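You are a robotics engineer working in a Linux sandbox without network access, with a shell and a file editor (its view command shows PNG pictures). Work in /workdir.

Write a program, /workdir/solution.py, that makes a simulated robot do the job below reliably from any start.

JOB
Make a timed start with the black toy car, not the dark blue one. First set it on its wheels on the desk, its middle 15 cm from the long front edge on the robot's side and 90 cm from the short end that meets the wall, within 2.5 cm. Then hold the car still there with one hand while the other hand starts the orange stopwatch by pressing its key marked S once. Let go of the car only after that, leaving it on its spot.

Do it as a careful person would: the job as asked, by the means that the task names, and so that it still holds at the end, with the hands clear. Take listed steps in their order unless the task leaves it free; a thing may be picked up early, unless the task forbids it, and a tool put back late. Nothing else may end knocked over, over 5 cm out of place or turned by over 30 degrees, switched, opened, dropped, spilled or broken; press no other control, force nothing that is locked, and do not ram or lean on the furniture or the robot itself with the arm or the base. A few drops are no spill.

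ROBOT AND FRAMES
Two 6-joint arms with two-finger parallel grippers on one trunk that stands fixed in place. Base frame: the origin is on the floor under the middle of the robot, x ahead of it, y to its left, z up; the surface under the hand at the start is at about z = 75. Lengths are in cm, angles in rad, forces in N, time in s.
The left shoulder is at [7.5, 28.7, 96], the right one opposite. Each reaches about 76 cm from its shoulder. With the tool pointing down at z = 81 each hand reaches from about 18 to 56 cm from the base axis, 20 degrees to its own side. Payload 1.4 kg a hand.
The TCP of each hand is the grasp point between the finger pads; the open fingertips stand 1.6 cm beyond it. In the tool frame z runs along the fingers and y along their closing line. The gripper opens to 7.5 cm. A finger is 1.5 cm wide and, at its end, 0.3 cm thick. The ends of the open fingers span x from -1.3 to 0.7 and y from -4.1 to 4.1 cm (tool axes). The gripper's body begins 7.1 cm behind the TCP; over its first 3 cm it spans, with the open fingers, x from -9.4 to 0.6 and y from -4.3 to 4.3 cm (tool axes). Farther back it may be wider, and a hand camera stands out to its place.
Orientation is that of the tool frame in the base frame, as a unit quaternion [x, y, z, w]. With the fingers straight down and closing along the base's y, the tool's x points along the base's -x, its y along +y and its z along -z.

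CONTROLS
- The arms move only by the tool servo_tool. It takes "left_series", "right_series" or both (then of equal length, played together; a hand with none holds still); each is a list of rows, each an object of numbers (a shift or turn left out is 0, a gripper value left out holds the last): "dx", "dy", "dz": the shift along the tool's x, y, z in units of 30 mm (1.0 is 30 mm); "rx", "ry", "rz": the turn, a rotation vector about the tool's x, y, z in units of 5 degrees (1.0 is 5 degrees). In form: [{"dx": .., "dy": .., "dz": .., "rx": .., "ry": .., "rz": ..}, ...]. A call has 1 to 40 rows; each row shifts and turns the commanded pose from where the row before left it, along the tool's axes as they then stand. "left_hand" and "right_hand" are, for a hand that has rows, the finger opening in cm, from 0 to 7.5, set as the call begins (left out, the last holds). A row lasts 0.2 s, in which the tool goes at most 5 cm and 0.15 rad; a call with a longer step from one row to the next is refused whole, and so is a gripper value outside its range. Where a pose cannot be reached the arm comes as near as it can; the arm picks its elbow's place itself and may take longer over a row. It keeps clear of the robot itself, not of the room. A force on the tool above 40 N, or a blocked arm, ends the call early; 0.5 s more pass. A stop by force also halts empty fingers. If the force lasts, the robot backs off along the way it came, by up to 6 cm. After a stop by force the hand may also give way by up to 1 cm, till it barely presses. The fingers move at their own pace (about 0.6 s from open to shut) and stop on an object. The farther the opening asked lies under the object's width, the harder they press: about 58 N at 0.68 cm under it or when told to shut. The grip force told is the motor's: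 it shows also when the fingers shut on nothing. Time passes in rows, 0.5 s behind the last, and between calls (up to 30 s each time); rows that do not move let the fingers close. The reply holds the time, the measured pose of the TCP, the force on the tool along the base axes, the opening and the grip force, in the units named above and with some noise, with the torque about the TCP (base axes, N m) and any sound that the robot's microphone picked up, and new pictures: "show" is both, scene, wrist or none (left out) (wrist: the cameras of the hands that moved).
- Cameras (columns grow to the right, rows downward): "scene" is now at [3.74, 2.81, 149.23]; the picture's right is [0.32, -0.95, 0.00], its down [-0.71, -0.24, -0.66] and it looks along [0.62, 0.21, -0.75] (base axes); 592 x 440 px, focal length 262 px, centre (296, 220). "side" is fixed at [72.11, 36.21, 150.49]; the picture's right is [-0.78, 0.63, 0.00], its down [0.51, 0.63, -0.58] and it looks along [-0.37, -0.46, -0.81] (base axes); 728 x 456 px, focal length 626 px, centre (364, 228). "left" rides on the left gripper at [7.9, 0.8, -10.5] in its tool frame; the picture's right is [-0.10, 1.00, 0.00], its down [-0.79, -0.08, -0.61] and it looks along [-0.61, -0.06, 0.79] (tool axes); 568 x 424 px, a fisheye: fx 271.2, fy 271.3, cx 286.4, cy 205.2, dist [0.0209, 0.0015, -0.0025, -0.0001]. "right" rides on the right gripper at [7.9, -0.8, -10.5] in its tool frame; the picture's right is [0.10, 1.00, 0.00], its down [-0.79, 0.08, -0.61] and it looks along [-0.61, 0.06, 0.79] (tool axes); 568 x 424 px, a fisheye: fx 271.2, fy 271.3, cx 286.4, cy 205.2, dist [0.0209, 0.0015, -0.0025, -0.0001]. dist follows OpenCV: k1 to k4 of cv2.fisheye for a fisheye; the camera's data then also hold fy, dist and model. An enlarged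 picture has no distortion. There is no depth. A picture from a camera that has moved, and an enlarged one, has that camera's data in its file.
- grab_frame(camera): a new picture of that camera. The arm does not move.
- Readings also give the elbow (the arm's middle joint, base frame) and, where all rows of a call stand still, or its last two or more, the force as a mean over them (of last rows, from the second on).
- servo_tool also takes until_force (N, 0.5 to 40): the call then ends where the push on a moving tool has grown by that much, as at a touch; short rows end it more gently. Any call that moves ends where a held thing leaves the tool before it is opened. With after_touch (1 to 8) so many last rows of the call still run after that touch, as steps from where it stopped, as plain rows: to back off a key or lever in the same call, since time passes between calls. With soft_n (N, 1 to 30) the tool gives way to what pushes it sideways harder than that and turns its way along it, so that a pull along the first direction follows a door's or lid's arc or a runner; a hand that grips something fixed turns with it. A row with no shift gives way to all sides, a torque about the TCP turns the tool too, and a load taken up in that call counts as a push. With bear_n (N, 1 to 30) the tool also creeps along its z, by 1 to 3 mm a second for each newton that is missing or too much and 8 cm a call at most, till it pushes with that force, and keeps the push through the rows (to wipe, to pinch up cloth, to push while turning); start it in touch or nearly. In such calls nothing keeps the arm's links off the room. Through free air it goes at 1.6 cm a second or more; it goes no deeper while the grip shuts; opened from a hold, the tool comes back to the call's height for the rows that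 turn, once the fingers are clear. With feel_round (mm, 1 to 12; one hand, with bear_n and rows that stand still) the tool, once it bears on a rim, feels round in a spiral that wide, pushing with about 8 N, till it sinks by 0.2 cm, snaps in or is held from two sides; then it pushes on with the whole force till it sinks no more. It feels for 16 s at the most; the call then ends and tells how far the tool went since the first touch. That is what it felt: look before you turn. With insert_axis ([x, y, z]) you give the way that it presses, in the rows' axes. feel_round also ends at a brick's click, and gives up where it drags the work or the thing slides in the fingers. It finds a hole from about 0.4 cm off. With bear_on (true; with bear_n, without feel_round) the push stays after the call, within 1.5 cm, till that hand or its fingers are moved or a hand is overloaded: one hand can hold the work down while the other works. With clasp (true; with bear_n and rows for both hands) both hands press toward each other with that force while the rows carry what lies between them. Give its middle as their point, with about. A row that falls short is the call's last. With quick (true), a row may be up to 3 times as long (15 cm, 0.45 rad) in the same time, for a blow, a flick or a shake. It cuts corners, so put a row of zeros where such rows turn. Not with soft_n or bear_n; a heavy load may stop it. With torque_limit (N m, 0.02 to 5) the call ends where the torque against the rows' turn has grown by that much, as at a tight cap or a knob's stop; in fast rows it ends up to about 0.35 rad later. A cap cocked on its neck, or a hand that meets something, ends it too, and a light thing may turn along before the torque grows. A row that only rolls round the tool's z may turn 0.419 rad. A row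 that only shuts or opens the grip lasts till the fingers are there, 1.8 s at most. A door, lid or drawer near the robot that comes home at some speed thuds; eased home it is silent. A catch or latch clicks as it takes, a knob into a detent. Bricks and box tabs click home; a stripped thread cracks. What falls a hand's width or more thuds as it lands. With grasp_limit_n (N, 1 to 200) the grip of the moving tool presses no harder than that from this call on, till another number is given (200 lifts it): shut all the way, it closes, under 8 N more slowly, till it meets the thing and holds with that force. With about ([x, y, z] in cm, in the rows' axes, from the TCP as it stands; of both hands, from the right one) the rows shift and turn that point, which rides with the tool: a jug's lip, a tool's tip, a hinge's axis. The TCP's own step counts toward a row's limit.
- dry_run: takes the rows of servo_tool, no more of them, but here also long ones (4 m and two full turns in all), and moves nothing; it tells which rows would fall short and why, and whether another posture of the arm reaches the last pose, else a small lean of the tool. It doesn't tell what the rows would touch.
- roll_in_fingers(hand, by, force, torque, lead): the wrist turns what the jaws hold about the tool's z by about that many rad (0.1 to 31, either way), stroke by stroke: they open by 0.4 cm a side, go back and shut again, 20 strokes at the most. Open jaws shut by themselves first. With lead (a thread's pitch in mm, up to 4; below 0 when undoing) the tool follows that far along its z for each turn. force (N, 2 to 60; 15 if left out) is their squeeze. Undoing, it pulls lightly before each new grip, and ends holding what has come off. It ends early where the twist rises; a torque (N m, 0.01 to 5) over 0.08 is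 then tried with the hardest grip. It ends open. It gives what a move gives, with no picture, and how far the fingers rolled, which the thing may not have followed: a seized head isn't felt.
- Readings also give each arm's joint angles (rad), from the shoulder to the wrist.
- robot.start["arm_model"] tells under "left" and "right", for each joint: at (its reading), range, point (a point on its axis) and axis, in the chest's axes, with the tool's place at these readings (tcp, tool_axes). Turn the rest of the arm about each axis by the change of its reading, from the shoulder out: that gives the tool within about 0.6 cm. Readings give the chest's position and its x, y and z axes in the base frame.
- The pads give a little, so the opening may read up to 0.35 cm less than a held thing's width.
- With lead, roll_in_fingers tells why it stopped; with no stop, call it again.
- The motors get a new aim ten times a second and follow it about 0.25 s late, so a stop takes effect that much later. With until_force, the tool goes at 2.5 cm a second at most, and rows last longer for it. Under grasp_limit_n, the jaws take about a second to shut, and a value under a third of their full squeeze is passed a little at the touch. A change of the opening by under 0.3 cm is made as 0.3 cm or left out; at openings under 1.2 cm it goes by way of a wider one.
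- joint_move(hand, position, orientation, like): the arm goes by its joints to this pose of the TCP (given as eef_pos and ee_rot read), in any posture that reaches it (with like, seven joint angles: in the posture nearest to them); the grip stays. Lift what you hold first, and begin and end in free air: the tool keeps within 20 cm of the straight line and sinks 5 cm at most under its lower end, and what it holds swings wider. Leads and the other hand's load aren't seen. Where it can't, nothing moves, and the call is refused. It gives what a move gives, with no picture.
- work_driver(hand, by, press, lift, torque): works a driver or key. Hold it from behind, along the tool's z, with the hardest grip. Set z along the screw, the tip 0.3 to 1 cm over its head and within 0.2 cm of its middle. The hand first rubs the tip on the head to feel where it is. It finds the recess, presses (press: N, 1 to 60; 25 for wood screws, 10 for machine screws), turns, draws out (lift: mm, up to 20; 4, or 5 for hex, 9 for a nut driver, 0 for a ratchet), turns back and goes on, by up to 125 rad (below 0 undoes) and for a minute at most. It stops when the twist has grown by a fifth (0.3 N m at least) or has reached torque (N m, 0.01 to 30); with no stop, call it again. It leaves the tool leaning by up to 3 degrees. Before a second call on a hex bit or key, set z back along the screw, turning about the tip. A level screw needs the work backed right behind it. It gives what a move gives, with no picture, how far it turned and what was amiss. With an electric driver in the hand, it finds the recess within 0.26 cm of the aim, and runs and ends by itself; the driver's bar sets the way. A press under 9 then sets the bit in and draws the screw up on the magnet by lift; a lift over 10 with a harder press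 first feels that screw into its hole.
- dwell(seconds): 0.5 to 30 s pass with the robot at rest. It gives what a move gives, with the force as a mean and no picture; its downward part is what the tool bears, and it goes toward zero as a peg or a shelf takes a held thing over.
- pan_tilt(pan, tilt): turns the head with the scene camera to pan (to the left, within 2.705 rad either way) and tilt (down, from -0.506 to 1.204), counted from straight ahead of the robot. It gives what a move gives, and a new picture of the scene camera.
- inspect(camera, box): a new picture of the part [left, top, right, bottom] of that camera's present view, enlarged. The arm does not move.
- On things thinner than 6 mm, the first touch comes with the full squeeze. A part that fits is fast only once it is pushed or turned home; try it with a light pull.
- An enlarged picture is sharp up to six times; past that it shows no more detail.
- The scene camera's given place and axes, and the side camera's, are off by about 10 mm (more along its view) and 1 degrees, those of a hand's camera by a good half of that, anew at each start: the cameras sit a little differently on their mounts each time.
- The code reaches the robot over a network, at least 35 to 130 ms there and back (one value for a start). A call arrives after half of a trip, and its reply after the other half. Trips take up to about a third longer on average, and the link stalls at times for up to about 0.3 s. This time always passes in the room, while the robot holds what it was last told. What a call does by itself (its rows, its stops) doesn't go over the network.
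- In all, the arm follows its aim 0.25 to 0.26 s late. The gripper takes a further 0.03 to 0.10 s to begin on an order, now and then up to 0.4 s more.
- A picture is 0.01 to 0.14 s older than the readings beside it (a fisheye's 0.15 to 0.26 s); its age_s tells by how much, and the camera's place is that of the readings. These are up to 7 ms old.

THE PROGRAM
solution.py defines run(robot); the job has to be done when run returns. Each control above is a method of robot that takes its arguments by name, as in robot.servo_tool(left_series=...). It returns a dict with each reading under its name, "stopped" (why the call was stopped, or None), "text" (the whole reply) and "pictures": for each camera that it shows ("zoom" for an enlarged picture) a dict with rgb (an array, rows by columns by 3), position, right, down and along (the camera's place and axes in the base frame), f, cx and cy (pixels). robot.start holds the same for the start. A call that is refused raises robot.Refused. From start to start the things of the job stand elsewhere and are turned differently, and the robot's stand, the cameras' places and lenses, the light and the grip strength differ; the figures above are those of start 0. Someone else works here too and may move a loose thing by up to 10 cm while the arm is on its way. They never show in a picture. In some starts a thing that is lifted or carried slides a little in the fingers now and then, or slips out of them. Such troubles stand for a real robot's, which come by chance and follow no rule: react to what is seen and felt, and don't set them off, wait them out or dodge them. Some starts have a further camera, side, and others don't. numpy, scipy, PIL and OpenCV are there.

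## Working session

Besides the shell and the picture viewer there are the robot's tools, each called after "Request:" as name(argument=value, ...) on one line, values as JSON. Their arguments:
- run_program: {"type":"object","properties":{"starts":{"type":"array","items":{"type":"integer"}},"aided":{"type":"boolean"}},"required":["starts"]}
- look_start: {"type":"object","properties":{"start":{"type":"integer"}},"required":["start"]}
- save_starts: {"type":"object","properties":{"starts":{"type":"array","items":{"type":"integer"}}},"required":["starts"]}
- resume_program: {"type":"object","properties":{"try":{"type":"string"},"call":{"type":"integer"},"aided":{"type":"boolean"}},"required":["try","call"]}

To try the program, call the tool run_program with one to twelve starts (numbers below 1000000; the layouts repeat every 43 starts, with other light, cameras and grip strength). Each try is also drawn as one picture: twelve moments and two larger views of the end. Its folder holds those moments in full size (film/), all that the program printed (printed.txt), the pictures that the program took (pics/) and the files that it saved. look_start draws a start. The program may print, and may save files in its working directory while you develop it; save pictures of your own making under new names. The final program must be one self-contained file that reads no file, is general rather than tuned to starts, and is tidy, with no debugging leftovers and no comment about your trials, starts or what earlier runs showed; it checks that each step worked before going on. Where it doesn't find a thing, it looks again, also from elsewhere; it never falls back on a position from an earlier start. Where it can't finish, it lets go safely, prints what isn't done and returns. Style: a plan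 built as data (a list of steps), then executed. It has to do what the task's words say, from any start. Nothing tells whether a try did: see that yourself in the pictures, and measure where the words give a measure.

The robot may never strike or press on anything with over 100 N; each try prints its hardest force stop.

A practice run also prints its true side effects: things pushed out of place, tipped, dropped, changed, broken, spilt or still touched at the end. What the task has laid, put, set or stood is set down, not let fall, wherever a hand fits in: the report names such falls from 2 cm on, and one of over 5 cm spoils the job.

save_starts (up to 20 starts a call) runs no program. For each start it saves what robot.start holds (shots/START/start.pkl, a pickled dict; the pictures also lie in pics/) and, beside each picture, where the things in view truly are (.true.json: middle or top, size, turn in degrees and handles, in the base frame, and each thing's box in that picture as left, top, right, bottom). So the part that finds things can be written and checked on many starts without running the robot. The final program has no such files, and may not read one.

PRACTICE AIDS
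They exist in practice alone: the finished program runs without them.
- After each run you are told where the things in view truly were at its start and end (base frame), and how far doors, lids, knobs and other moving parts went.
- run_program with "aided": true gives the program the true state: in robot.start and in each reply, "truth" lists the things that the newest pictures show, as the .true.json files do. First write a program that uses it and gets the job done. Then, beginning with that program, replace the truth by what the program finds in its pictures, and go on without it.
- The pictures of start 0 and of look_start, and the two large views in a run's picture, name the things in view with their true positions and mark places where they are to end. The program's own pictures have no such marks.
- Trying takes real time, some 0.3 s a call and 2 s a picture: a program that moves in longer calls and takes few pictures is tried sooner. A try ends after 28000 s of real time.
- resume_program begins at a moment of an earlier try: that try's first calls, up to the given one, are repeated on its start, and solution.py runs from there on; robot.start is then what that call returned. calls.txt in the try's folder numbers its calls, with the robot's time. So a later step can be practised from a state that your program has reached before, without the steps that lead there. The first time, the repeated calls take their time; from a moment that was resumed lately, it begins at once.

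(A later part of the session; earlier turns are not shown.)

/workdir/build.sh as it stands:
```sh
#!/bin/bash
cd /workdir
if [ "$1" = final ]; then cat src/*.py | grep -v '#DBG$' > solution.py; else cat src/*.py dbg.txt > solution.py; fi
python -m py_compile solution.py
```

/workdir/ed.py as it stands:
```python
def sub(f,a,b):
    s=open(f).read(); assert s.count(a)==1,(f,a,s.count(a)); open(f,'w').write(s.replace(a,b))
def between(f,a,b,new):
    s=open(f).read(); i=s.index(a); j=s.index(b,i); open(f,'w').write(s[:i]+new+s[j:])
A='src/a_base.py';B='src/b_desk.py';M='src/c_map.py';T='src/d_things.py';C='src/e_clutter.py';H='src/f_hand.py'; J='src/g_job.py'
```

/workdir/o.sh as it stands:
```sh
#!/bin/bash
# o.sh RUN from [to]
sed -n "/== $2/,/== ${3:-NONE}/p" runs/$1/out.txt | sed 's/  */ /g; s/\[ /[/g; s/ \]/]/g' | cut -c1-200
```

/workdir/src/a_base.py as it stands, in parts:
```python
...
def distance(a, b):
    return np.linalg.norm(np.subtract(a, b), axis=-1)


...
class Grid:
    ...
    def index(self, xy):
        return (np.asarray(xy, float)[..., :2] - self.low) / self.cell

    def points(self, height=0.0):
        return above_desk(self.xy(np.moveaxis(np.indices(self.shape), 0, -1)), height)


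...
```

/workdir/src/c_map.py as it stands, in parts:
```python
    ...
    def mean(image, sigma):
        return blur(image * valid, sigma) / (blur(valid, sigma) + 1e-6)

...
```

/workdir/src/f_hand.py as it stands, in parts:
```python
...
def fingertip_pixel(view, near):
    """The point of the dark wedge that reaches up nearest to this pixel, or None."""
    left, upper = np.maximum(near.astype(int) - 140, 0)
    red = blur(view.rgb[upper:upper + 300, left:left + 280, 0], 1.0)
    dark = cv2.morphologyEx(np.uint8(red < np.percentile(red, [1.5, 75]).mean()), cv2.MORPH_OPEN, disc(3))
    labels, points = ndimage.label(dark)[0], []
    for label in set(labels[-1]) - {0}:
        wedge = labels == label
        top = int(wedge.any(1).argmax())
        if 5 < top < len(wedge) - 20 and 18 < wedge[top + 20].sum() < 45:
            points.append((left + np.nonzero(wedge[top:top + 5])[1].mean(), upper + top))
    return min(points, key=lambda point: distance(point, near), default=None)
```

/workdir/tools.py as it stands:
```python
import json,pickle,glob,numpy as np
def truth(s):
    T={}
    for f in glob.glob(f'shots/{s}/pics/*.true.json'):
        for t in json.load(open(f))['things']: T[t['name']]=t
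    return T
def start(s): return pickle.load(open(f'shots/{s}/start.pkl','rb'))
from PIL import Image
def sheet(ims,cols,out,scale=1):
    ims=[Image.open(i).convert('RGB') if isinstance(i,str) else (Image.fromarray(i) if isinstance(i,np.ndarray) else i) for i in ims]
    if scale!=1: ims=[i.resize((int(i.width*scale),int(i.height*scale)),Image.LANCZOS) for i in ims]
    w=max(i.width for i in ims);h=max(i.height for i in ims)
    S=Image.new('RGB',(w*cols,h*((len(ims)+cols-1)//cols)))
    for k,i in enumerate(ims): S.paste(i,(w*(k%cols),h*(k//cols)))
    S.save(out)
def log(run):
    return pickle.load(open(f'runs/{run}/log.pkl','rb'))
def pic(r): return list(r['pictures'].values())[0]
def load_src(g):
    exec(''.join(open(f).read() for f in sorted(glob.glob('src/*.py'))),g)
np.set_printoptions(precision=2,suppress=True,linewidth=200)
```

View /workdir/v/c.png

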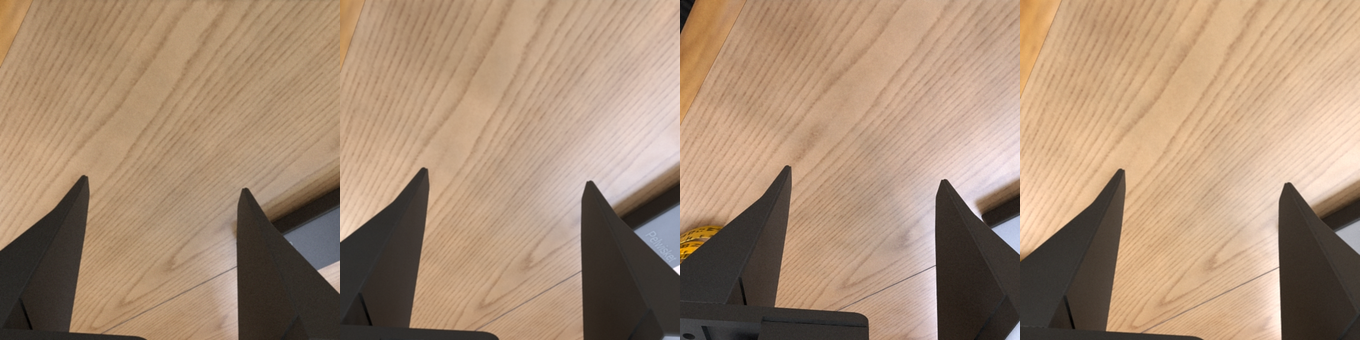

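```bash
cd /workdir && python - <<'E'
from ed import *
s=open(H).read()
i=s.index('    labels, points = ndimage')
s=s[:i]+'''    points = []
    for row, col in np.argwhere(dark[10:-30, 30:-30] > dark[9:-31, 30:-30]):
        patch = dark[row:row + 40, col:col + 61]
        if not patch[:10].any() and patch[10:, 30].all() and 18 < patch[30].sum() < 45:
            points.append((left + col + np.nonzero(patch[:15])[1].mean(), upper + row + 10))
    return min(points, key=lambda point: distance(point, near), default=None)
'''
open(H,'w').write(s)
E
python t9.py
```

```text
[ 0.   -0.01 -0.   -1.37 -0.14  0.35]
019_start28 left None (np.float64(490.76363636363635), np.int64(293))
[-0.   -0.01 -0.01 -1.5  -0.08  0.49]
019_start28 left None (np.float64(490.6938775510204), np.int64(292))
[ 0.   -0.01 -0.   -1.48 -0.14  0.39]
[-0.01  0.01] [0.16 0.3 ] [0.5 1. ] 0 696
```

```bash
cd /workdir && ./build.sh && tail -3 solution.py | cut -c1-100
```

```text
    pickle.dump(_G['calls'],open('log.pkl','wb')); pickle.dump(_G['views'],open('views.pkl','wb')); 

Desk.point=lambda d,a,b: d.corner+a*heading(d.yaw)+b*heading(d.yaw-np.pi/2)
```

Request:
run_program(starts=[28,143,187,231,275,319,363,407,451,495,539,583])

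```text
start 28: the program ran to its end; ended at 228 s after 117 calls; force stops 0; side effects: none; picture: runs/020_start28/film.png
truly, at the start (base frame, cm): black toy car middle [72.6, -18.3, 76.2], turned -62.0 degrees; oak desk middle [67.9, -18.5, 37.5], turned 0.0 degrees; stopwatch start-stop key middle [46.2, 3.2, 76.8], slid to -0.0 (shut 0.0, open 0.2); stopwatch reset key middle [43.8, 3.2, 76.8], slid to -0.0 (shut 0.0, open 0.2); stopwatch middle [45.0, 5.0, 75.8], turned 0.0 degrees; soft measuring tape middle [40.5, -54.2, 75.7], its own corners [[37.2, -53.9, 75.1], [40.4, -83.0, 75.0], [41.9, -83.2, 75.0], [37.2, -53.9, 76.7]], 57% lying open; portable drive middle [61.2, -18.7, 76.1], turned 79.0 degrees; microphone mute key middle [61.8, 5.5, 92.5], slid to -0.0 (shut 0.0, open 0.2); microphone head middle [61.8, 5.5, 87.0], turned to -0.0 degrees (shut 0.0, open 35.0); blue car front right wheel middle [61.6, -10.8, 75.6], turned to 2.1 degrees (shut 0.0, open 360.0); blue toy car middle [63.1, -8.7, 76.2], turned -101.0 degrees; blue car rear right wheel middle [62.5, -6.3, 75.6], turned to 2.1 degrees (shut 0.0, open 360.0); desk microphone middle [61.8, 5.5, 80.0], turned 0.0 degrees
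truly, at the end (base frame, cm): black toy car middle [45.7, -16.3, 76.2], turned -31.0 degrees; oak desk middle [67.9, -18.5, 37.5], turned 0.0 degrees; stopwatch start-stop key middle [46.2, 3.2, 76.8], slid to -0.0 (shut 0.0, open 0.2); soft measuring tape middle [40.5, -54.2, 75.7], its own corners [[37.2, -53.9, 75.1], [40.4, -83.0, 75.0], [41.9, -83.2, 75.0], [37.2, -53.9, 76.7]], 57% lying open; pen middle [37.5, -74.0, 75.5], turned 82.0 degrees; black car rear right wheel middle [43.3, -16.0, 75.6], turned to 391.7 degrees (shut 0.0, open 360.0)
truly, parts that move: stopwatch start-stop key slides from 0 (shut) to 2 (open) mm: -0 at the start, -0 to 1.5 on the way, -0 at the end; stopwatch reset key slides from 0 (shut) to 2 (open) mm: -0 at the start, -0 to -0 on the way, -0 at the end; microphone mute key slides from 0 (shut) to 2 (open) mm: -0 at the start, -0 to -0 on the way, -0 at the end; microphone head turns from 0 (shut) to 35 (open) degrees: -0 at the start, -0 to -0 on the way, -0 at the end; blue car front right wheel turns from 0 (shut) to 360 (open) degrees: 2.1 at the start, 2.1 to 2.1 on the way, 2.1 at the end; blue car rear right wheel turns from 0 (shut) to 360 (open) degrees: 2.1 at the start, 2.1 to 2.1 on the way, 2.1 at the end; phone home key slides from 0 (shut) to 2 (open) mm: -0 at the start, -0 to -0 on the way, -0 at the end; top right desk drawer slides from 0 (shut) to 400 (open) mm: 0 at the start, 0 to 0 on the way, 0 at the end
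The car stands on its spot and the stopwatch runs.

start 143: the program ran to its end; ended at 238 s after 124 calls; force stops 0; side effects: none; picture: runs/020_start143/film.png
truly, at the start (base frame, cm): black toy car middle [72.2, -23.5, 76.2], turned -62.0 degrees; oak desk middle [67.9, -13.5, 37.5], turned 0.0 degrees; stopwatch start-stop key middle [46.2, 8.2, 76.8], slid to -0.0 (shut 0.0, open 0.2); stopwatch reset key middle [43.8, 8.2, 76.8], slid to -0.0 (shut 0.0, open 0.2); stopwatch middle [45.0, 10.0, 75.8], turned 0.0 degrees; portable drive middle [61.2, -13.7, 76.1], turned 79.0 degrees; soft measuring tape middle [40.5, -49.2, 75.7], its own corners [[37.2, -48.9, 75.1], [40.4, -78.0, 75.0], [41.9, -78.2, 75.0], [37.2, -48.9, 76.7]], 57% lying open; microphone mute key middle [61.8, 10.5, 92.5], slid to -0.0 (shut 0.0, open 0.2); microphone head middle [61.8, 10.5, 87.0], turned to -0.0 degrees (shut 0.0, open 35.0); blue toy car middle [63.1, -3.7, 76.2], turned -101.0 degrees; desk microphone middle [61.8, 10.5, 80.0], turned 0.0 degrees; clay tub lid middle [69.3, -50.0, 81.4], turned 0.0 degrees; thread middle [52.6, -59.8, 74.8]; clay tub middle [69.3, -50.0, 78.3], turned 0.0 degrees
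truly, at the end (base frame, cm): black toy car middle [45.5, -11.4, 76.2], turned -10.0 degrees; oak desk middle [67.9, -13.5, 37.5], turned 0.0 degrees; stopwatch start-stop key middle [46.2, 8.2, 76.8], slid to -0.0 (shut 0.0, open 0.2); soft measuring tape middle [40.5, -49.2, 75.7], its own corners [[37.2, -48.9, 75.1], [40.4, -78.0, 75.0], [41.9, -78.2, 75.0], [37.2, -48.9, 76.7]], 57% lying open; pen middle [37.5, -69.0, 75.5], turned 82.0 degrees; thread middle [52.6, -59.8, 74.8]
truly, parts that move: stopwatch start-stop key slides from 0 (shut) to 2 (open) mm: -0 at the start, -0 to 1.5 on the way, -0 at the end; stopwatch reset key slides from 0 (shut) to 2 (open) mm: -0 at the start, -0 to -0 on the way, -0 at the end; microphone mute key slides from 0 (shut) to 2 (open) mm: -0 at the start, -0 to -0 on the way, -0 at the end; microphone head turns from 0 (shut) to 35 (open) degrees: -0 at the start, -0 to -0 on the way, -0 at the end; top right desk drawer slides from 0 (shut) to 400 (open) mm: 0 at the start, 0 to 0 on the way, 0 at the end; blue car front right wheel turns from 0 (shut) to 360 (open) degrees: 2.1 at the start, 2.1 to 2.1 on the way, 2.1 at the end; black car rear right wheel turns from 0 (shut) to 360 (open) degrees: 0 at the start, -366.4 to 0 on the way, -257 at the end; black car front right wheel turns from 0 (shut) to 360 (open) degrees: 0 at the start, -394.9 to 0.5 on the way, -290.1 at the end
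The car stands on its spot and the stopwatch runs.

start 187: the program ran to its end; ended at 210 s after 108 calls; force stops 0; side effects: none; picture: runs/020_start187/film.png
truly, at the start (base frame, cm): black toy car middle [66.9, -11.8, 76.2], turned -62.0 degrees; oak desk middle [62.9, -18.5, 37.5], turned 0.0 degrees; stopwatch start-stop key middle [41.2, 3.2, 76.8], slid to -0.0 (shut 0.0, open 0.2); stopwatch reset key middle [38.8, 3.2, 76.8], slid to -0.0 (shut 0.0, open 0.2); portable drive middle [56.2, -18.7, 76.1], turned 79.0 degrees; stopwatch middle [40.0, 5.0, 75.8], turned 0.0 degrees; blue toy car middle [58.1, -8.7, 76.2], turned -101.0 degrees; microphone mute key middle [56.8, 5.5, 92.5], slid to -0.0 (shut 0.0, open 0.2); microphone head middle [56.8, 5.5, 87.0], turned to -0.0 degrees (shut 0.0, open 35.0); desk microphone middle [56.8, 5.5, 80.0], turned 0.0 degrees; black car front left wheel middle [68.9, -13.4, 75.6], turned to 0.0 degrees (shut 0.0, open 360.0); soft measuring tape middle [35.5, -54.2, 75.7], its own corners [[32.2, -53.9, 75.1], [35.4, -83.0, 75.0], [36.9, -83.2, 75.0], [32.2, -53.9, 76.7]], 57% lying open; white bottle cap middle [67.5, 0.0, 76.0], turned 0.0 degrees; top right desk drawer middle [47.3, 5.5, 61.4], slid to 0.0 (shut 0.0, open 40.0); clear wrapper middle [74.9, -28.4, 75.0], its own corners [[73.2, -33.3, 75.0], [79.0, -31.7, 75.0], [76.7, -23.5, 75.0], [70.9, -25.2, 75.0]], 100% lying open; kit leaflet middle [58.6, 21.0, 75.1], its own corners [[53.0, 13.9, 75.0], [63.5, 13.3, 75.1], [64.2, 28.1, 75.0], [53.7, 28.7, 75.0]], 100% lying open
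truly, at the end (base frame, cm): black toy car middle [39.9, -16.1, 76.2], turned -40.0 degrees; oak desk middle [62.9, -18.5, 37.5], turned 0.0 degrees; stopwatch start-stop key middle [41.2, 3.2, 76.8], slid to -0.0 (shut 0.0, open 0.2); soft measuring tape middle [35.5, -54.2, 75.7], its own corners [[32.2, -53.9, 75.1], [35.4, -83.0, 75.0], [36.9, -83.2, 75.0], [32.2, -53.9, 76.7]], 57% lying open; pen middle [32.5, -74.0, 75.5], turned 82.0 degrees; thread middle [47.6, -64.8, 74.8]; black car front right wheel middle [41.0, -18.4, 75.6], turned to 1546.5 degrees (shut 0.0, open 360.0); black car rear right wheel middle [37.5, -15.4, 75.6], turned to 1530.0 degrees (shut 0.0, open 360.0); black car front left wheel middle [42.3, -16.8, 75.6], turned to 1565.3 degrees (shut 0.0, open 360.0)
truly, parts that move: stopwatch start-stop key slides from 0 (shut) to 2 (open) mm: -0 at the start, -0 to 1.5 on the way, -0 at the end; stopwatch reset key slides from 0 (shut) to 2 (open) mm: -0 at the start, -0 to -0 on the way, -0 at the end; microphone mute key slides from 0 (shut) to 2 (open) mm: -0 at the start, -0 to -0 on the way, -0 at the end; microphone head turns from 0 (shut) to 35 (open) degrees: -0 at the start, -0 to -0 on the way, -0 at the end; black car front left wheel turns from 0 (shut) to 360 (open) degrees: 0 at the start, 0 to 1934.8 on the way, 1565.3 at the end; top right desk drawer slides from 0 (shut) to 400 (open) mm: 0 at the start, 0 to 0 on the way, 0 at the end; blue car rear right wheel turns from 0 (shut) to 360 (open) degrees: 2.1 at the start, 2.1 to 2.1 on the way, 2.1 at the end; monitor screen turns from 0 (shut) to 15 (open) degrees: -0 at the start, -0 to -0 on the way, -0 at the end
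The car stands on its spot and the stopwatch runs.

start 231: the program ran to its end; ended at 243 s after 117 calls; force stops 0; side effects: none; picture: runs/020_start231/film.png
truly, at the start (base frame, cm): black toy car middle [67.7, -17.9, 76.2], turned -62.0 degrees; oak desk middle [62.9, -13.5, 37.5], turned 0.0 degrees; stopwatch start-stop key middle [41.2, 8.2, 76.8], slid to -0.0 (shut 0.0, open 0.2); stopwatch reset key middle [38.8, 8.2, 76.8], slid to -0.0 (shut 0.0, open 0.2); stopwatch middle [40.0, 10.0, 75.8], turned 0.0 degrees; microphone mute key middle [56.8, 10.5, 92.5], slid to -0.0 (shut 0.0, open 0.2); microphone head middle [56.8, 10.5, 87.0], turned to -0.0 degrees (shut 0.0, open 35.0); desk microphone middle [56.8, 10.5, 80.0], turned 0.0 degrees; blue toy car middle [58.1, -3.7, 76.2], turned -101.0 degrees; blue car rear left wheel middle [59.5, -1.7, 75.6], turned to 2.1 degrees (shut 0.0, open 360.0); blue car front left wheel middle [58.6, -6.2, 75.6], turned to 2.1 degrees (shut 0.0, open 360.0); top right desk drawer middle [47.3, 10.5, 61.4], slid to 0.0 (shut 0.0, open 40.0); portable drive middle [56.2, -13.7, 76.1], turned 79.0 degrees; kit leaflet middle [58.6, 26.0, 75.1], its own corners [[53.0, 18.9, 75.0], [63.5, 18.3, 75.1], [64.2, 33.1, 75.0], [53.7, 33.7, 75.0]], 100% lying open; white bottle cap middle [67.5, 5.0, 76.0], turned 0.0 degrees; soft measuring tape middle [35.5, -49.2, 75.7], its own corners [[32.2, -48.9, 75.1], [35.4, -78.0, 75.0], [36.9, -78.2, 75.0], [32.2, -48.9, 76.7]], 57% lying open
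truly, at the end (base frame, cm): black toy car middle [40.3, -11.6, 76.2], turned -29.0 degrees; oak desk middle [62.9, -13.5, 37.5], turned 0.0 degrees; stopwatch start-stop key middle [41.2, 8.2, 76.8], slid to -0.0 (shut 0.0, open 0.2); soft measuring tape middle [35.5, -49.2, 75.7], its own corners [[32.2, -48.9, 75.1], [35.4, -78.0, 75.0], [36.9, -78.2, 75.0], [32.2, -48.9, 76.7]], 57% lying open; pen middle [32.5, -69.0, 75.5], turned 82.0 degrees; thread middle [47.6, -59.8, 74.8]
truly, parts that move: stopwatch start-stop key slides from 0 (shut) to 2 (open) mm: -0 at the start, -0 to 1.2 on the way, -0 at the end; stopwatch reset key slides from 0 (shut) to 2 (open) mm: -0 at the start, -0 to -0 on the way, -0 at the end; microphone mute key slides from 0 (shut) to 2 (open) mm: -0 at the start, -0 to -0 on the way, -0 at the end; microphone head turns from 0 (shut) to 35 (open) degrees: -0 at the start, -0 to -0 on the way, -0 at the end; blue car rear left wheel turns from 0 (shut) to 360 (open) degrees: 2.1 at the start, 2.1 to 2.1 on the way, 2.1 at the end; blue car front left wheel turns from 0 (shut) to 360 (open) degrees: 2.1 at the start, 2.1 to 2.1 on the way, 2.1 at the end; top right desk drawer slides from 0 (shut) to 400 (open) mm: 0 at the start, 0 to 0 on the way, 0 at the end; blue car rear right wheel turns from 0 (shut) to 360 (open) degrees: 2.1 at the start, 2.1 to 2.1 on the way, 2.1 at the end
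The car stands on its spot and the stopwatch runs.

start 275: the program ran to its end; ended at 242 s after 128 calls; force stops 0; side effects: none; picture: runs/020_start275/film.png
truly, at the start (base frame, cm): black toy car middle [70.7, -14.4, 76.2], turned -62.0 degrees; oak desk middle [62.9, -13.5, 37.5], turned 0.0 degrees; stopwatch start-stop key middle [41.2, 8.2, 76.8], slid to -0.0 (shut 0.0, open 0.2); stopwatch reset key middle [38.8, 8.2, 76.8], slid to -0.0 (shut 0.0, open 0.2); soft measuring tape middle [35.5, -49.2, 75.7], its own corners [[32.2, -48.9, 75.1], [35.4, -78.0, 75.0], [36.9, -78.2, 75.0], [32.2, -48.9, 76.7]], 57% lying open; stopwatch middle [40.0, 10.0, 75.8], turned 0.0 degrees; microphone mute key middle [56.8, 10.5, 92.5], slid to -0.0 (shut 0.0, open 0.2); pen middle [32.5, -69.0, 75.5], turned 82.0 degrees; microphone head middle [56.8, 10.5, 87.0], turned to -0.0 degrees (shut 0.0, open 35.0); thread middle [47.6, -59.8, 74.8]; desk microphone middle [56.8, 10.5, 80.0], turned 0.0 degrees; blue toy car middle [58.1, -3.7, 76.2], turned -101.0 degrees; top right desk drawer middle [47.3, 10.5, 61.4], slid to 0.0 (shut 0.0, open 40.0); portable drive middle [56.2, -13.7, 76.1], turned 79.0 degrees; kit leaflet middle [58.6, 26.0, 75.1], its own corners [[53.0, 18.9, 75.0], [63.5, 18.3, 75.1], [64.2, 33.1, 75.0], [53.7, 33.7, 75.0]], 100% lying open; clay tub lid middle [64.3, -50.0, 81.4], turned 0.0 degrees
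truly, at the end (base frame, cm): black toy car middle [39.6, -11.6, 76.2], turned -29.0 degrees; oak desk middle [62.9, -13.5, 37.5], turned 0.0 degrees; stopwatch start-stop key middle [41.2, 8.2, 76.8], slid to -0.0 (shut 0.0, open 0.2); soft measuring tape middle [35.5, -49.2, 75.7], its own corners [[32.2, -48.9, 75.1], [35.4, -78.0, 75.0], [36.9, -78.2, 75.0], [32.2, -48.9, 76.7]], 57% lying open; pen middle [32.5, -69.0, 75.5], turned 82.0 degrees; thread middle [47.6, -59.8, 74.8]
truly, parts that move: stopwatch start-stop key slides from 0 (shut) to 2 (open) mm: -0 at the start, -0 to 1.5 on the way, -0 at the end; stopwatch reset key slides from 0 (shut) to 2 (open) mm: -0 at the start, -0 to -0 on the way, -0 at the end; microphone mute key slides from 0 (shut) to 2 (open) mm: -0 at the start, -0 to -0 on the way, -0 at the end; microphone head turns from 0 (shut) to 35 (open) degrees: -0 at the start, -0 to -0 on the way, -0 at the end; top right desk drawer slides from 0 (shut) to 400 (open) mm: 0 at the start, 0 to 0 on the way, 0 at the end; top left desk drawer slides from 0 (shut) to 400 (open) mm: 0 at the start, 0 to 0 on the way, 0 at the end; black car front right wheel turns from 0 (shut) to 360 (open) degrees: 0 at the start, -137.1 to 911 on the way, 764.1 at the end; black car rear right wheel turns from 0 (shut) to 360 (open) degrees: 0 at the start, -139.6 to 900.6 on the way, 762.5 at the end
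The car stands on its spot and the stopwatch runs.

start 319: the program ran to its end; ended at 329 s after 143 calls; force stops 0; side effects: none; picture: runs/020_start319/film.png
truly, at the start (base frame, cm): black toy car middle [66.4, -13.4, 76.2], turned -62.0 degrees; oak desk middle [62.9, -8.5, 37.5], turned 0.0 degrees; stopwatch start-stop key middle [41.2, 13.2, 76.8], slid to -0.0 (shut 0.0, open 0.2); stopwatch reset key middle [38.8, 13.2, 76.8], slid to -0.0 (shut 0.0, open 0.2); stopwatch middle [40.0, 15.0, 75.8], turned 0.0 degrees; microphone mute key middle [56.8, 15.5, 92.5], slid to -0.0 (shut 0.0, open 0.2); microphone head middle [56.8, 15.5, 87.0], turned to -0.0 degrees (shut 0.0, open 35.0); desk microphone middle [56.8, 15.5, 80.0], turned 0.0 degrees; portable drive middle [56.2, -8.7, 76.1], turned 79.0 degrees; blue toy car middle [58.1, 1.3, 76.2], turned -101.0 degrees; blue car rear left wheel middle [59.5, 3.3, 75.6], turned to 2.1 degrees (shut 0.0, open 360.0); blue car front left wheel middle [58.6, -1.2, 75.6], turned to 2.1 degrees (shut 0.0, open 360.0); soft measuring tape middle [35.5, -44.2, 75.7], its own corners [[32.2, -43.9, 75.1], [35.4, -73.0, 75.0], [36.9, -73.2, 75.0], [32.2, -43.9, 76.7]], 57% lying open; top right desk drawer middle [47.3, 15.5, 61.4], slid to 0.0 (shut 0.0, open 40.0); kit leaflet middle [58.6, 31.0, 75.1], its own corners [[53.0, 23.9, 75.0], [63.5, 23.3, 75.1], [64.2, 38.1, 75.0], [53.7, 38.7, 75.0]], 100% lying open; white bottle cap middle [67.5, 10.0, 76.0], turned 0.0 degrees
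truly, at the end (base frame, cm): black toy car middle [39.5, -6.3, 76.2], turned -19.0 degrees; oak desk middle [62.9, -8.5, 37.5], turned 0.0 degrees; stopwatch start-stop key middle [41.2, 13.2, 76.8], slid to -0.0 (shut 0.0, open 0.2); soft measuring tape middle [35.5, -44.2, 75.7], its own corners [[32.2, -43.9, 75.1], [35.4, -73.0, 75.0], [36.9, -73.2, 75.0], [32.2, -43.9, 76.7]], 57% lying open; pen middle [32.5, -64.0, 75.5], turned 82.0 degrees; thread middle [47.6, -54.8, 74.8]
truly, parts that move: stopwatch start-stop key slides from 0 (shut) to 2 (open) mm: -0 at the start, -0 to 1.5 on the way, -0 at the end; stopwatch reset key slides from 0 (shut) to 2 (open) mm: -0 at the start, -0 to -0 on the way, -0 at the end; microphone mute key slides from 0 (shut) to 2 (open) mm: -0 at the start, -0 to -0 on the way, -0 at the end; microphone head turns from 0 (shut) to 35 (open) degrees: -0 at the start, -0 to -0 on the way, -0 at the end; blue car rear left wheel turns from 0 (shut) to 360 (open) degrees: 2.1 at the start, 2.1 to 2.1 on the way, 2.1 at the end; blue car front left wheel turns from 0 (shut) to 360 (open) degrees: 2.1 at the start, 2.1 to 2.1 on the way, 2.1 at the end; top right desk drawer slides from 0 (shut) to 400 (open) mm: 0 at the start, 0 to 0 on the way, 0 at the end; phone home key slides from 0 (shut) to 2 (open) mm: -0 at the start, -0 to -0 on the way, -0 at the end
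The car stands on its spot and the stopwatch runs.

start 363: the program ran to its end; ended at 243 s after 132 calls; force stops 0; side effects: none; picture: runs/020_start363/film.png
truly, at the start (base frame, cm): black toy car middle [70.8, -14.2, 76.2], turned -62.0 degrees; oak desk middle [67.9, -13.5, 37.5], turned 0.0 degrees; stopwatch start-stop key middle [46.2, 8.2, 76.8], slid to -0.0 (shut 0.0, open 0.2); stopwatch reset key middle [43.8, 8.2, 76.8], slid to -0.0 (shut 0.0, open 0.2); stopwatch middle [45.0, 10.0, 75.8], turned 0.0 degrees; microphone mute key middle [61.8, 10.5, 92.5], slid to -0.0 (shut 0.0, open 0.2); microphone head middle [61.8, 10.5, 87.0], turned to -0.0 degrees (shut 0.0, open 35.0); portable drive middle [61.2, -13.7, 76.1], turned 79.0 degrees; desk microphone middle [61.8, 10.5, 80.0], turned 0.0 degrees; soft measuring tape middle [40.5, -49.2, 75.7], its own corners [[37.2, -48.9, 75.1], [40.4, -78.0, 75.0], [41.9, -78.2, 75.0], [37.2, -48.9, 76.7]], 57% lying open; blue toy car middle [63.1, -3.7, 76.2], turned -101.0 degrees; top right desk drawer middle [52.3, 10.5, 61.4], slid to 0.0 (shut 0.0, open 40.0); kit leaflet middle [63.6, 26.0, 75.1], its own corners [[58.0, 18.9, 75.0], [68.5, 18.3, 75.1], [69.2, 33.1, 75.0], [58.7, 33.7, 75.0]], 100% lying open
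truly, at the end (base frame, cm): black toy car middle [45.1, -11.8, 76.2], turned -10.0 degrees; oak desk middle [67.9, -13.5, 37.5], turned 0.0 degrees; stopwatch start-stop key middle [46.2, 8.2, 76.8], slid to -0.0 (shut 0.0, open 0.2); soft measuring tape middle [40.5, -49.2, 75.7], its own corners [[37.2, -48.9, 75.1], [40.4, -78.0, 75.0], [41.9, -78.2, 75.0], [37.2, -48.9, 76.7]], 57% lying open; pen middle [37.5, -69.0, 75.5], turned 82.0 degrees; thread middle [52.6, -59.8, 74.8]
truly, parts that move: stopwatch start-stop key slides from 0 (shut) to 2 (open) mm: -0 at the start, -0 to 1.5 on the way, -0 at the end; stopwatch reset key slides from 0 (shut) to 2 (open) mm: -0 at the start, -0 to -0 on the way, -0 at the end; microphone mute key slides from 0 (shut) to 2 (open) mm: -0 at the start, -0 to -0 on the way, -0 at the end; microphone head turns from 0 (shut) to 35 (open) degrees: -0 at the start, -0 to -0 on the way, -0 at the end; top right desk drawer slides from 0 (shut) to 400 (open) mm: 0 at the start, 0 to 0 on the way, 0 at the end; blue car rear right wheel turns from 0 (shut) to 360 (open) degrees: 2.1 at the start, 2.1 to 2.1 on the way, 2.1 at the end; blue car front right wheel turns from 0 (shut) to 360 (open) degrees: 2.1 at the start, 2.1 to 2.1 on the way, 2.1 at the end; monitor power key slides from 0 (shut) to 2 (open) mm: -0 at the start, -0 to -0 on the way, -0 at the end
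The car stands on its spot and the stopwatch runs.

start 407: the program ran to its end; ended at 281 s after 139 calls; force stops 0; side effects: none; picture: runs/020_start407/film.png
truly, at the start (base frame, cm): black toy car middle [76.3, -12.6, 76.2], turned -62.0 degrees; oak desk middle [67.9, -13.5, 37.5], turned 0.0 degrees; stopwatch start-stop key middle [46.2, 8.2, 76.8], slid to -0.0 (shut 0.0, open 0.2); stopwatch reset key middle [43.8, 8.2, 76.8], slid to -0.0 (shut 0.0, open 0.2); stopwatch middle [45.0, 10.0, 75.8], turned 0.0 degrees; portable drive middle [61.2, -13.7, 76.1], turned 79.0 degrees; microphone mute key middle [61.8, 10.5, 92.5], slid to -0.0 (shut 0.0, open 0.2); microphone head middle [61.8, 10.5, 87.0], turned to -0.0 degrees (shut 0.0, open 35.0); blue toy car middle [63.1, -3.7, 76.2], turned -101.0 degrees; soft measuring tape middle [40.5, -49.2, 75.7], its own corners [[37.2, -48.9, 75.1], [40.4, -78.0, 75.0], [41.9, -78.2, 75.0], [37.2, -48.9, 76.7]], 57% lying open; desk microphone middle [61.8, 10.5, 80.0], turned 0.0 degrees; kit leaflet middle [63.6, 26.0, 75.1], its own corners [[58.0, 18.9, 75.0], [68.5, 18.3, 75.1], [69.2, 33.1, 75.0], [58.7, 33.7, 75.0]], 100% lying open; top right desk drawer middle [52.3, 10.5, 61.4], slid to 0.0 (shut 0.0, open 40.0)
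truly, at the end (base frame, cm): black toy car middle [45.2, -11.7, 76.2], turned 0.0 degrees; oak desk middle [67.9, -13.5, 37.5], turned 0.0 degrees; stopwatch start-stop key middle [46.2, 8.2, 76.8], slid to -0.0 (shut 0.0, open 0.2); soft measuring tape middle [40.5, -49.2, 75.7], its own corners [[37.2, -48.9, 75.1], [40.4, -78.0, 75.0], [41.9, -78.2, 75.0], [37.2, -48.9, 76.7]], 57% lying open; pen middle [37.5, -69.0, 75.5], turned 82.0 degrees; thread middle [52.6, -59.9, 74.8]
truly, parts that move: stopwatch start-stop key slides from 0 (shut) to 2 (open) mm: -0 at the start, -0 to 1.5 on the way, -0 at the end; stopwatch reset key slides from 0 (shut) to 2 (open) mm: -0 at the start, -0 to -0 on the way, -0 at the end; microphone mute key slides from 0 (shut) to 2 (open) mm: -0 at the start, -0 to -0 on the way, -0 at the end; microphone head turns from 0 (shut) to 35 (open) degrees: -0 at the start, -0 to -0 on the way, -0 at the end; top right desk drawer slides from 0 (shut) to 400 (open) mm: 0 at the start, 0 to 0 on the way, 0 at the end; blue car rear right wheel turns from 0 (shut) to 360 (open) degrees: 2.1 at the start, 2.1 to 6.6 on the way, 6.6 at the end; top left desk drawer slides from 0 (shut) to 400 (open) mm: 0 at the start, 0 to 0 on the way, 0 at the end; monitor power key slides from 0 (shut) to 2 (open) mm: -0 at the start, -0 to -0 on the way, -0 at the end
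Could not carry the car to its spot: the right arm stopped in row 7 (right hand): the held thing left the tool; the commanded pose is now the measured one.
The car stands on its spot and the stopwatch runs.

start 451: the program ran to its end; ended at 216 s after 112 calls; force stops 0; side effects: none; picture: runs/020_start451/film.png
truly, at the start (base frame, cm): black toy car middle [74.5, -13.6, 76.2], turned -62.0 degrees; oak desk middle [67.9, -13.5, 37.5], turned 0.0 degrees; stopwatch start-stop key middle [46.2, 8.2, 76.8], slid to -0.0 (shut 0.0, open 0.2); stopwatch reset key middle [43.8, 8.2, 76.8], slid to -0.0 (shut 0.0, open 0.2); stopwatch middle [45.0, 10.0, 75.8], turned 0.0 degrees; microphone mute key middle [61.8, 10.5, 92.5], slid to -0.0 (shut 0.0, open 0.2); microphone head middle [61.8, 10.5, 87.0], turned to -0.0 degrees (shut 0.0, open 35.0); desk microphone middle [61.8, 10.5, 80.0], turned 0.0 degrees; kit leaflet middle [63.6, 26.0, 75.1], its own corners [[58.0, 18.9, 75.0], [68.5, 18.3, 75.1], [69.2, 33.1, 75.0], [58.7, 33.7, 75.0]], 100% lying open; top right desk drawer middle [52.3, 10.5, 61.4], slid to 0.0 (shut 0.0, open 40.0); blue toy car middle [63.1, -3.7, 76.2], turned -101.0 degrees; soft measuring tape middle [40.5, -49.2, 75.7], its own corners [[37.2, -48.9, 75.1], [40.4, -78.0, 75.0], [41.9, -78.2, 75.0], [37.2, -48.9, 76.7]], 57% lying open; portable drive middle [61.2, -13.7, 76.1], turned 79.0 degrees; white bottle cap middle [72.5, 5.0, 76.0], turned 0.0 degrees; microphone cord middle [76.8, 14.5, 78.1]
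truly, at the end (base frame, cm): black toy car middle [45.7, -11.3, 76.2], turned -40.0 degrees; oak desk middle [67.9, -13.5, 37.5], turned 0.0 degrees; stopwatch start-stop key middle [46.2, 8.2, 76.8], slid to -0.0 (shut 0.0, open 0.2); soft measuring tape middle [40.5, -49.2, 75.7], its own corners [[37.2, -48.9, 75.1], [40.4, -78.0, 75.0], [41.9, -78.2, 75.0], [37.2, -48.9, 76.7]], 57% lying open; pen middle [37.5, -69.0, 75.5], turned 82.0 degrees; thread middle [52.7, -59.8, 74.8]
truly, parts that move: stopwatch start-stop key slides from 0 (shut) to 2 (open) mm: -0 at the start, -0 to 1.5 on the way, -0 at the end; stopwatch reset key slides from 0 (shut) to 2 (open) mm: -0 at the start, -0 to -0 on the way, -0 at the end; microphone mute key slides from 0 (shut) to 2 (open) mm: -0 at the start, -0 to -0 on the way, -0 at the end; microphone head turns from 0 (shut) to 35 (open) degrees: -0 at the start, -0 to -0 on the way, -0 at the end; top right desk drawer slides from 0 (shut) to 400 (open) mm: 0 at the start, 0 to 0 on the way, 0 at the end; phone home key slides from 0 (shut) to 2 (open) mm: -0 at the start, -0 to -0 on the way, -0 at the end; black car front right wheel turns from 0 (shut) to 360 (open) degrees: 0 at the start, 0 to 1035.9 on the way, 969.9 at the end; black car rear right wheel turns from 0 (shut) to 360 (open) degrees: 0 at the start, 0 to 1017.7 on the way, 888.9 at the end
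The car stands on its spot and the stopwatch runs.

start 495: the program ran to its end; ended at 196 s after 98 calls; force stops 0; side effects: none; picture: runs/020_start495/film.png
truly, at the start (base frame, cm): black toy car middle [64.8, -27.5, 76.2], turned -62.0 degrees; oak desk middle [62.9, -13.5, 37.5], turned 0.0 degrees; stopwatch start-stop key middle [41.2, 8.2, 76.8], slid to -0.0 (shut 0.0, open 0.2); stopwatch reset key middle [38.8, 8.2, 76.8], slid to -0.0 (shut 0.0, open 0.2); stopwatch middle [40.0, 10.0, 75.8], turned 0.0 degrees; portable drive middle [56.2, -13.7, 76.1], turned 79.0 degrees; microphone mute key middle [56.8, 10.5, 92.5], slid to -0.0 (shut 0.0, open 0.2); microphone head middle [56.8, 10.5, 87.0], turned to -0.0 degrees (shut 0.0, open 35.0); blue toy car middle [58.1, -3.7, 76.2], turned -101.0 degrees; soft measuring tape middle [35.5, -49.2, 75.7], its own corners [[32.2, -48.9, 75.1], [35.4, -78.0, 75.0], [36.9, -78.2, 75.0], [32.2, -48.9, 76.7]], 57% lying open; desk microphone middle [56.8, 10.5, 80.0], turned 0.0 degrees; top right desk drawer middle [47.3, 10.5, 61.4], slid to 0.0 (shut 0.0, open 40.0); clay tub lid middle [64.3, -50.0, 81.4], turned 0.0 degrees; kit leaflet middle [58.6, 26.0, 75.1], its own corners [[53.0, 18.9, 75.0], [63.5, 18.3, 75.1], [64.2, 33.1, 75.0], [53.7, 33.7, 75.0]], 100% lying open; white bottle cap middle [67.5, 5.0, 76.0], turned 0.0 degrees
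truly, at the end (base frame, cm): black toy car middle [39.9, -11.7, 76.2], turned -90.0 degrees; oak desk middle [62.9, -13.5, 37.5], turned 0.0 degrees; stopwatch start-stop key middle [41.2, 8.1, 76.8], slid to -0.0 (shut 0.0, open 0.2); soft measuring tape middle [35.5, -49.2, 75.7], its own corners [[32.2, -48.9, 75.1], [35.4, -78.0, 75.0], [36.9, -78.2, 75.0], [32.2, -48.9, 76.7]], 57% lying open; pen middle [32.5, -69.0, 75.5], turned 82.0 degrees; thread middle [47.6, -59.8, 74.8]; black car front right wheel middle [38.8, -14.0, 75.6], turned to -148.9 degrees (shut 0.0, open 360.0)
truly, parts that move: stopwatch start-stop key slides from 0 (shut) to 2 (open) mm: -0 at the start, -0 to 1.5 on the way, -0 at the end; stopwatch reset key slides from 0 (shut) to 2 (open) mm: -0 at the start, -0 to -0 on the way, -0 at the end; microphone mute key slides from 0 (shut) to 2 (open) mm: -0 at the start, -0 to -0 on the way, -0 at the end; microphone head turns from 0 (shut) to 35 (open) degrees: -0 at the start, -0 to -0 on the way, -0 at the end; top right desk drawer slides from 0 (shut) to 400 (open) mm: 0 at the start, 0 to 0 on the way, 0 at the end; phone home key slides from 0 (shut) to 2 (open) mm: -0 at the start, -0 to -0 on the way, -0 at the end; black car front right wheel turns from 0 (shut) to 360 (open) degrees: 0 at the start, -171.6 to 0 on the way, -148.9 at the end; monitor power key slides from 0 (shut) to 2 (open) mm: -0 at the start, -0 to -0 on the way, -0 at the end
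The car stands on its spot and the stopwatch runs.

start 539: the program ran to its end; ended at 209 s after 108 calls; force stops 0; side effects: none; picture: runs/020_start539/film.png
truly, at the start (base frame, cm): black toy car middle [66.4, -20.2, 76.2], turned -62.0 degrees; oak desk middle [62.9, -13.5, 37.5], turned 0.0 degrees; stopwatch start-stop key middle [41.2, 8.2, 76.8], slid to -0.0 (shut 0.0, open 0.2); stopwatch reset key middle [38.8, 8.2, 76.8], slid to -0.0 (shut 0.0, open 0.2); stopwatch middle [40.0, 10.0, 75.8], turned 0.0 degrees; microphone mute key middle [56.8, 10.5, 92.5], slid to -0.0 (shut 0.0, open 0.2); microphone head middle [56.8, 10.5, 87.0], turned to -0.0 degrees (shut 0.0, open 35.0); desk microphone middle [56.8, 10.5, 80.0], turned 0.0 degrees; blue toy car middle [58.1, -3.7, 76.2], turned -101.0 degrees; portable drive middle [56.2, -13.7, 76.1], turned 79.0 degrees; top right desk drawer middle [47.3, 10.5, 61.4], slid to 0.0 (shut 0.0, open 40.0); kit leaflet middle [58.6, 26.0, 75.1], its own corners [[53.0, 18.9, 75.0], [63.5, 18.3, 75.1], [64.2, 33.1, 75.0], [53.7, 33.7, 75.0]], 100% lying open; white bottle cap middle [67.5, 5.0, 76.0], turned 0.0 degrees; soft measuring tape middle [35.5, -49.2, 75.7], its own corners [[32.2, -48.9, 75.1], [35.4, -78.0, 75.0], [36.9, -78.2, 75.0], [32.2, -48.9, 76.7]], 57% lying open; paper scrap middle [73.7, 10.0, 75.1], its own corners [[70.2, 9.1, 75.1], [75.8, 7.1, 75.1], [77.2, 10.8, 75.1], [71.6, 12.9, 75.0]], 100% lying open
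truly, at the end (base frame, cm): black toy car middle [40.0, -11.7, 76.2], turned 0.0 degrees; oak desk middle [62.9, -13.5, 37.5], turned 0.0 degrees; stopwatch start-stop key middle [41.2, 8.2, 76.8], slid to -0.0 (shut 0.0, open 0.2); soft measuring tape middle [35.5, -49.2, 75.7], its own corners [[32.2, -48.9, 75.1], [35.4, -78.0, 75.0], [36.9, -78.2, 75.0], [32.2, -48.9, 76.7]], 57% lying open; pen middle [32.5, -69.0, 75.5], turned 82.0 degrees; thread middle [47.6, -59.8, 74.8]; black car rear right wheel middle [37.8, -12.7, 75.6], turned to 452.6 degrees (shut 0.0, open 360.0)
truly, parts that move: stopwatch start-stop key slides from 0 (shut) to 2 (open) mm: -0 at the start, -0 to 1.5 on the way, -0 at the end; stopwatch reset key slides from 0 (shut) to 2 (open) mm: -0 at the start, -0 to -0 on the way, -0 at the end; microphone mute key slides from 0 (shut) to 2 (open) mm: -0 at the start, -0 to -0 on the way, -0 at the end; microphone head turns from 0 (shut) to 35 (open) degrees: -0 at the start, -0 to -0 on the way, -0 at the end; top right desk drawer slides from 0 (shut) to 400 (open) mm: 0 at the start, 0 to 0 on the way, 0 at the end; blue car rear right wheel turns from 0 (shut) to 360 (open) degrees: 2.1 at the start, 2.1 to 2.1 on the way, 2.1 at the end; top left desk drawer slides from 0 (shut) to 400 (open) mm: 0 at the start, 0 to 0 on the way, 0 at the end; black car front left wheel turns from 0 (shut) to 360 (open) degrees: 0 at the start, 0 to 529.7 on the way, 529.7 at the end
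The car stands on its spot and the stopwatch runs.

start 583: the program ran to its end; ended at 274 s after 133 calls; force stops 0; side effects: none; picture: runs/020_start583/film.png
truly, at the start (base frame, cm): black toy car middle [67.3, -23.5, 76.2], turned -62.0 degrees; oak desk middle [62.9, -18.5, 37.5], turned 0.0 degrees; stopwatch start-stop key middle [41.2, 3.2, 76.8], slid to -0.0 (shut 0.0, open 0.2); stopwatch reset key middle [38.8, 3.2, 76.8], slid to -0.0 (shut 0.0, open 0.2); stopwatch middle [40.0, 5.0, 75.8], turned 0.0 degrees; microphone mute key middle [56.8, 5.5, 92.5], slid to -0.0 (shut 0.0, open 0.2); microphone head middle [56.8, 5.5, 87.0], turned to -0.0 degrees (shut 0.0, open 35.0); portable drive middle [56.2, -18.7, 76.1], turned 79.0 degrees; desk microphone middle [56.8, 5.5, 80.0], turned 0.0 degrees; blue toy car middle [58.1, -8.7, 76.2], turned -101.0 degrees; soft measuring tape middle [35.5, -54.2, 75.7], its own corners [[32.2, -53.9, 75.1], [35.4, -83.0, 75.0], [36.9, -83.2, 75.0], [32.2, -53.9, 76.7]], 57% lying open; top right desk drawer middle [47.3, 5.5, 61.4], slid to 0.0 (shut 0.0, open 40.0); kit leaflet middle [58.6, 21.0, 75.1], its own corners [[53.0, 13.9, 75.0], [63.5, 13.3, 75.1], [64.2, 28.1, 75.0], [53.7, 28.7, 75.0]], 100% lying open
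truly, at the end (base frame, cm): black toy car middle [39.5, -16.6, 76.2], turned -20.0 degrees; oak desk middle [62.9, -18.5, 37.5], turned 0.0 degrees; stopwatch start-stop key middle [41.2, 3.2, 76.8], slid to -0.0 (shut 0.0, open 0.2); soft measuring tape middle [35.5, -54.2, 75.7], its own corners [[32.2, -53.9, 75.1], [35.4, -83.0, 75.0], [36.9, -83.2, 75.0], [32.2, -53.9, 76.7]], 57% lying open; black car rear right wheel middle [37.0, -16.8, 75.6], turned to -113.7 degrees (shut 0.0, open 360.0); pen middle [32.5, -74.0, 75.5], turned 82.0 degrees; black car front right wheel middle [41.3, -18.4, 75.6], turned to 190.5 degrees (shut 0.0, open 360.0); black car rear left wheel middle [37.7, -14.9, 75.6], turned to -65.1 degrees (shut 0.0, open 360.0); thread middle [47.7, -64.8, 74.8]; black car front left wheel middle [42.0, -16.5, 75.6], turned to 90.6 degrees (shut 0.0, open 360.0)
truly, parts that move: stopwatch start-stop key slides from 0 (shut) to 2 (open) mm: -0 at the start, -0 to 1.5 on the way, -0 at the end; stopwatch reset key slides from 0 (shut) to 2 (open) mm: -0 at the start, -0 to -0 on the way, -0 at the end; microphone mute key slides from 0 (shut) to 2 (open) mm: -0 at the start, -0 to -0 on the way, -0 at the end; microphone head turns from 0 (shut) to 35 (open) degrees: -0 at the start, -0 to -0 on the way, -0 at the end; top right desk drawer slides from 0 (shut) to 400 (open) mm: 0 at the start, 0 to 0 on the way, 0 at the end; blue car rear right wheel turns from 0 (shut) to 360 (open) degrees: 2.1 at the start, 2.1 to 2.1 on the way, 2.1 at the end; top left desk drawer slides from 0 (shut) to 400 (open) mm: 0 at the start, 0 to 0 on the way, 0 at the end; black car rear right wheel turns from 0 (shut) to 360 (open) degrees: 0 at the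 start, -113.7 to 436.3 on the way, -113.7 at the end
Could not carry the car to its spot: the right arm stopped in row 6 (right hand): the held thing left the tool; the commanded pose is now the measured one.
The car stands on its spot and the stopwatch runs.
```

```bash
cd /workdir && cat > marg.py <<'E'
import sys,re,glob
for d in sorted(glob.glob('runs/%s_*'%sys.argv[1])):
    t=open(d+'/out.txt').read()
    F=lambda p:[float(x) for x in re.findall(p,t)]
    fits=sorted(F(r'fit ([-\d.]+)/'))
    print(d[9:],'fit',fits[:2],'carq',sorted(F(r'car#.* q([-\d.]+)'))[:2],'wq',min(F(r'watch#.* q([-\d.]+)')),'cand',re.findall(r'candidate .*\] (s\S+ q\S+ b\S+)',t)[:1],re.findall(r'PRESS (\S+ \S*)',t),'finalq %.2f'%F(r'final .*\] (\S+)')[-1],
      [ '%.0f/%.0f'%(float(a),max(12*float(b),1.2*float(c),6)) for a,b,c in re.findall(r'digits (\S+) (\S+) (\S+)',t)])
E
python marg.py 020; ./o.sh 020_start231 check_car_held clear_hands; grep -E "^==" runs/020_start319/out.txt | tr '\n' ' '
```

```text
start143 fit [2.8, 3.0] carq [0.94, 0.94] wq 0.93 cand ['s0.91 q1.00 b0.05'] ['1.25 click'] finalq 0.99 ['19/11']
start187 fit [3.6, 3.7] carq [0.89, 0.93] wq 0.94 cand ['s0.92 q0.99 b0.11'] ['1.25 click'] finalq 0.96 ['98/31']
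start231 fit [1.8, 2.0] carq [0.84, 0.89] wq 0.94 cand ['s0.84 q0.97 b0.03'] ['1.25 click'] finalq 0.96 ['67/23']
start275 fit [3.3, 3.4] carq [0.75, 0.76] wq 0.94 cand ['s0.74 q0.95 b0.06'] ['1.25 click'] finalq 0.95 ['63/26']
start28 fit [2.3, 2.5] carq [0.86, 0.89] wq 0.93 cand ['s0.81 q0.97 b0.07'] ['1.25 click'] finalq 0.99 ['42/15']
start319 fit [3.7, 4.2] carq [0.81, 0.91] wq 0.95 cand ['s0.71 q0.78 b0.11'] ['1.25 click'] finalq 0.99 ['97/33']
start363 fit [3.0, 3.3] carq [0.92, 0.93] wq 0.93 cand ['s0.75 q0.99 b0.03'] ['1.25 click'] finalq 0.97 ['61/27']
start407 fit [4.4, 4.6] carq [0.9, 0.91] wq 0.95 cand ['s0.93 q0.96 b0.10'] ['1.25 click'] finalq 0.94 ['110/36']
start451 fit [4.5, 4.6] carq [0.79, 0.83] wq 0.95 cand ['s0.82 q0.96 b0.03'] ['1.25 click'] finalq 0.93 ['75/24']
start495 fit [2.3, 2.6] carq [0.96, 0.96] wq 0.91 cand ['s0.93 q0.99 b0.09'] ['1.25 click'] finalq 1.00 ['90/30']
start539 fit [5.1, 5.2] carq [0.93, 0.93] wq 0.94 cand ['s0.95 q0.93 b0.07'] ['1.25 click'] finalq 0.94 ['125/38']
start583 fit [1.2, 1.4] carq [0.93, 0.94] wq 0.89 cand ['s0.87 q0.98 b0.04'] ['1.25 click'] finalq 0.99 ['74/26']
== check_car_held_on_spot 213.1
 grip 2.83 19.7 None None
 look r fit 7.3/0 pinch [40.41 -11.63 75.93] cmd [-0.21 -0.11 -0.54] [-0.5 0.5 0.1] F [1.1, 0.0, 1.8]
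 car#18 [40.2 -11.43] 689 q1.00 b0.07
== press_key 213.1
 look l fit 6.4/0 pinch [41.11 8.04 78.25] cmd [-0.04 0.08 -0.64] [0. 0.7 0.3] F [-1.7, 0.7, 2.2]
 watch#19 [40.02 10.13 -0.01] q0.94 keyerr [nan nan] tip-key [-0.06 0.11 0.97]
 text None ['heard: click']
PRESS 1.25 click None
== clear_hands 220.0
== clear_hands 0.0 == survey_desk 7.1 == find_things 14.7 == sight_fingertips 76.1 == draw_car_near 95.0 == grasp_car 147.7 == carry_car 200.2 == set_car_down 220.1 == aim_at_key 274.0 == check_car_held_on_spot 295.4 == press_key 295.4 == clear_hands 302.7 == check_car_on_spot 326.9 == check_stopwatch 326.9 
```

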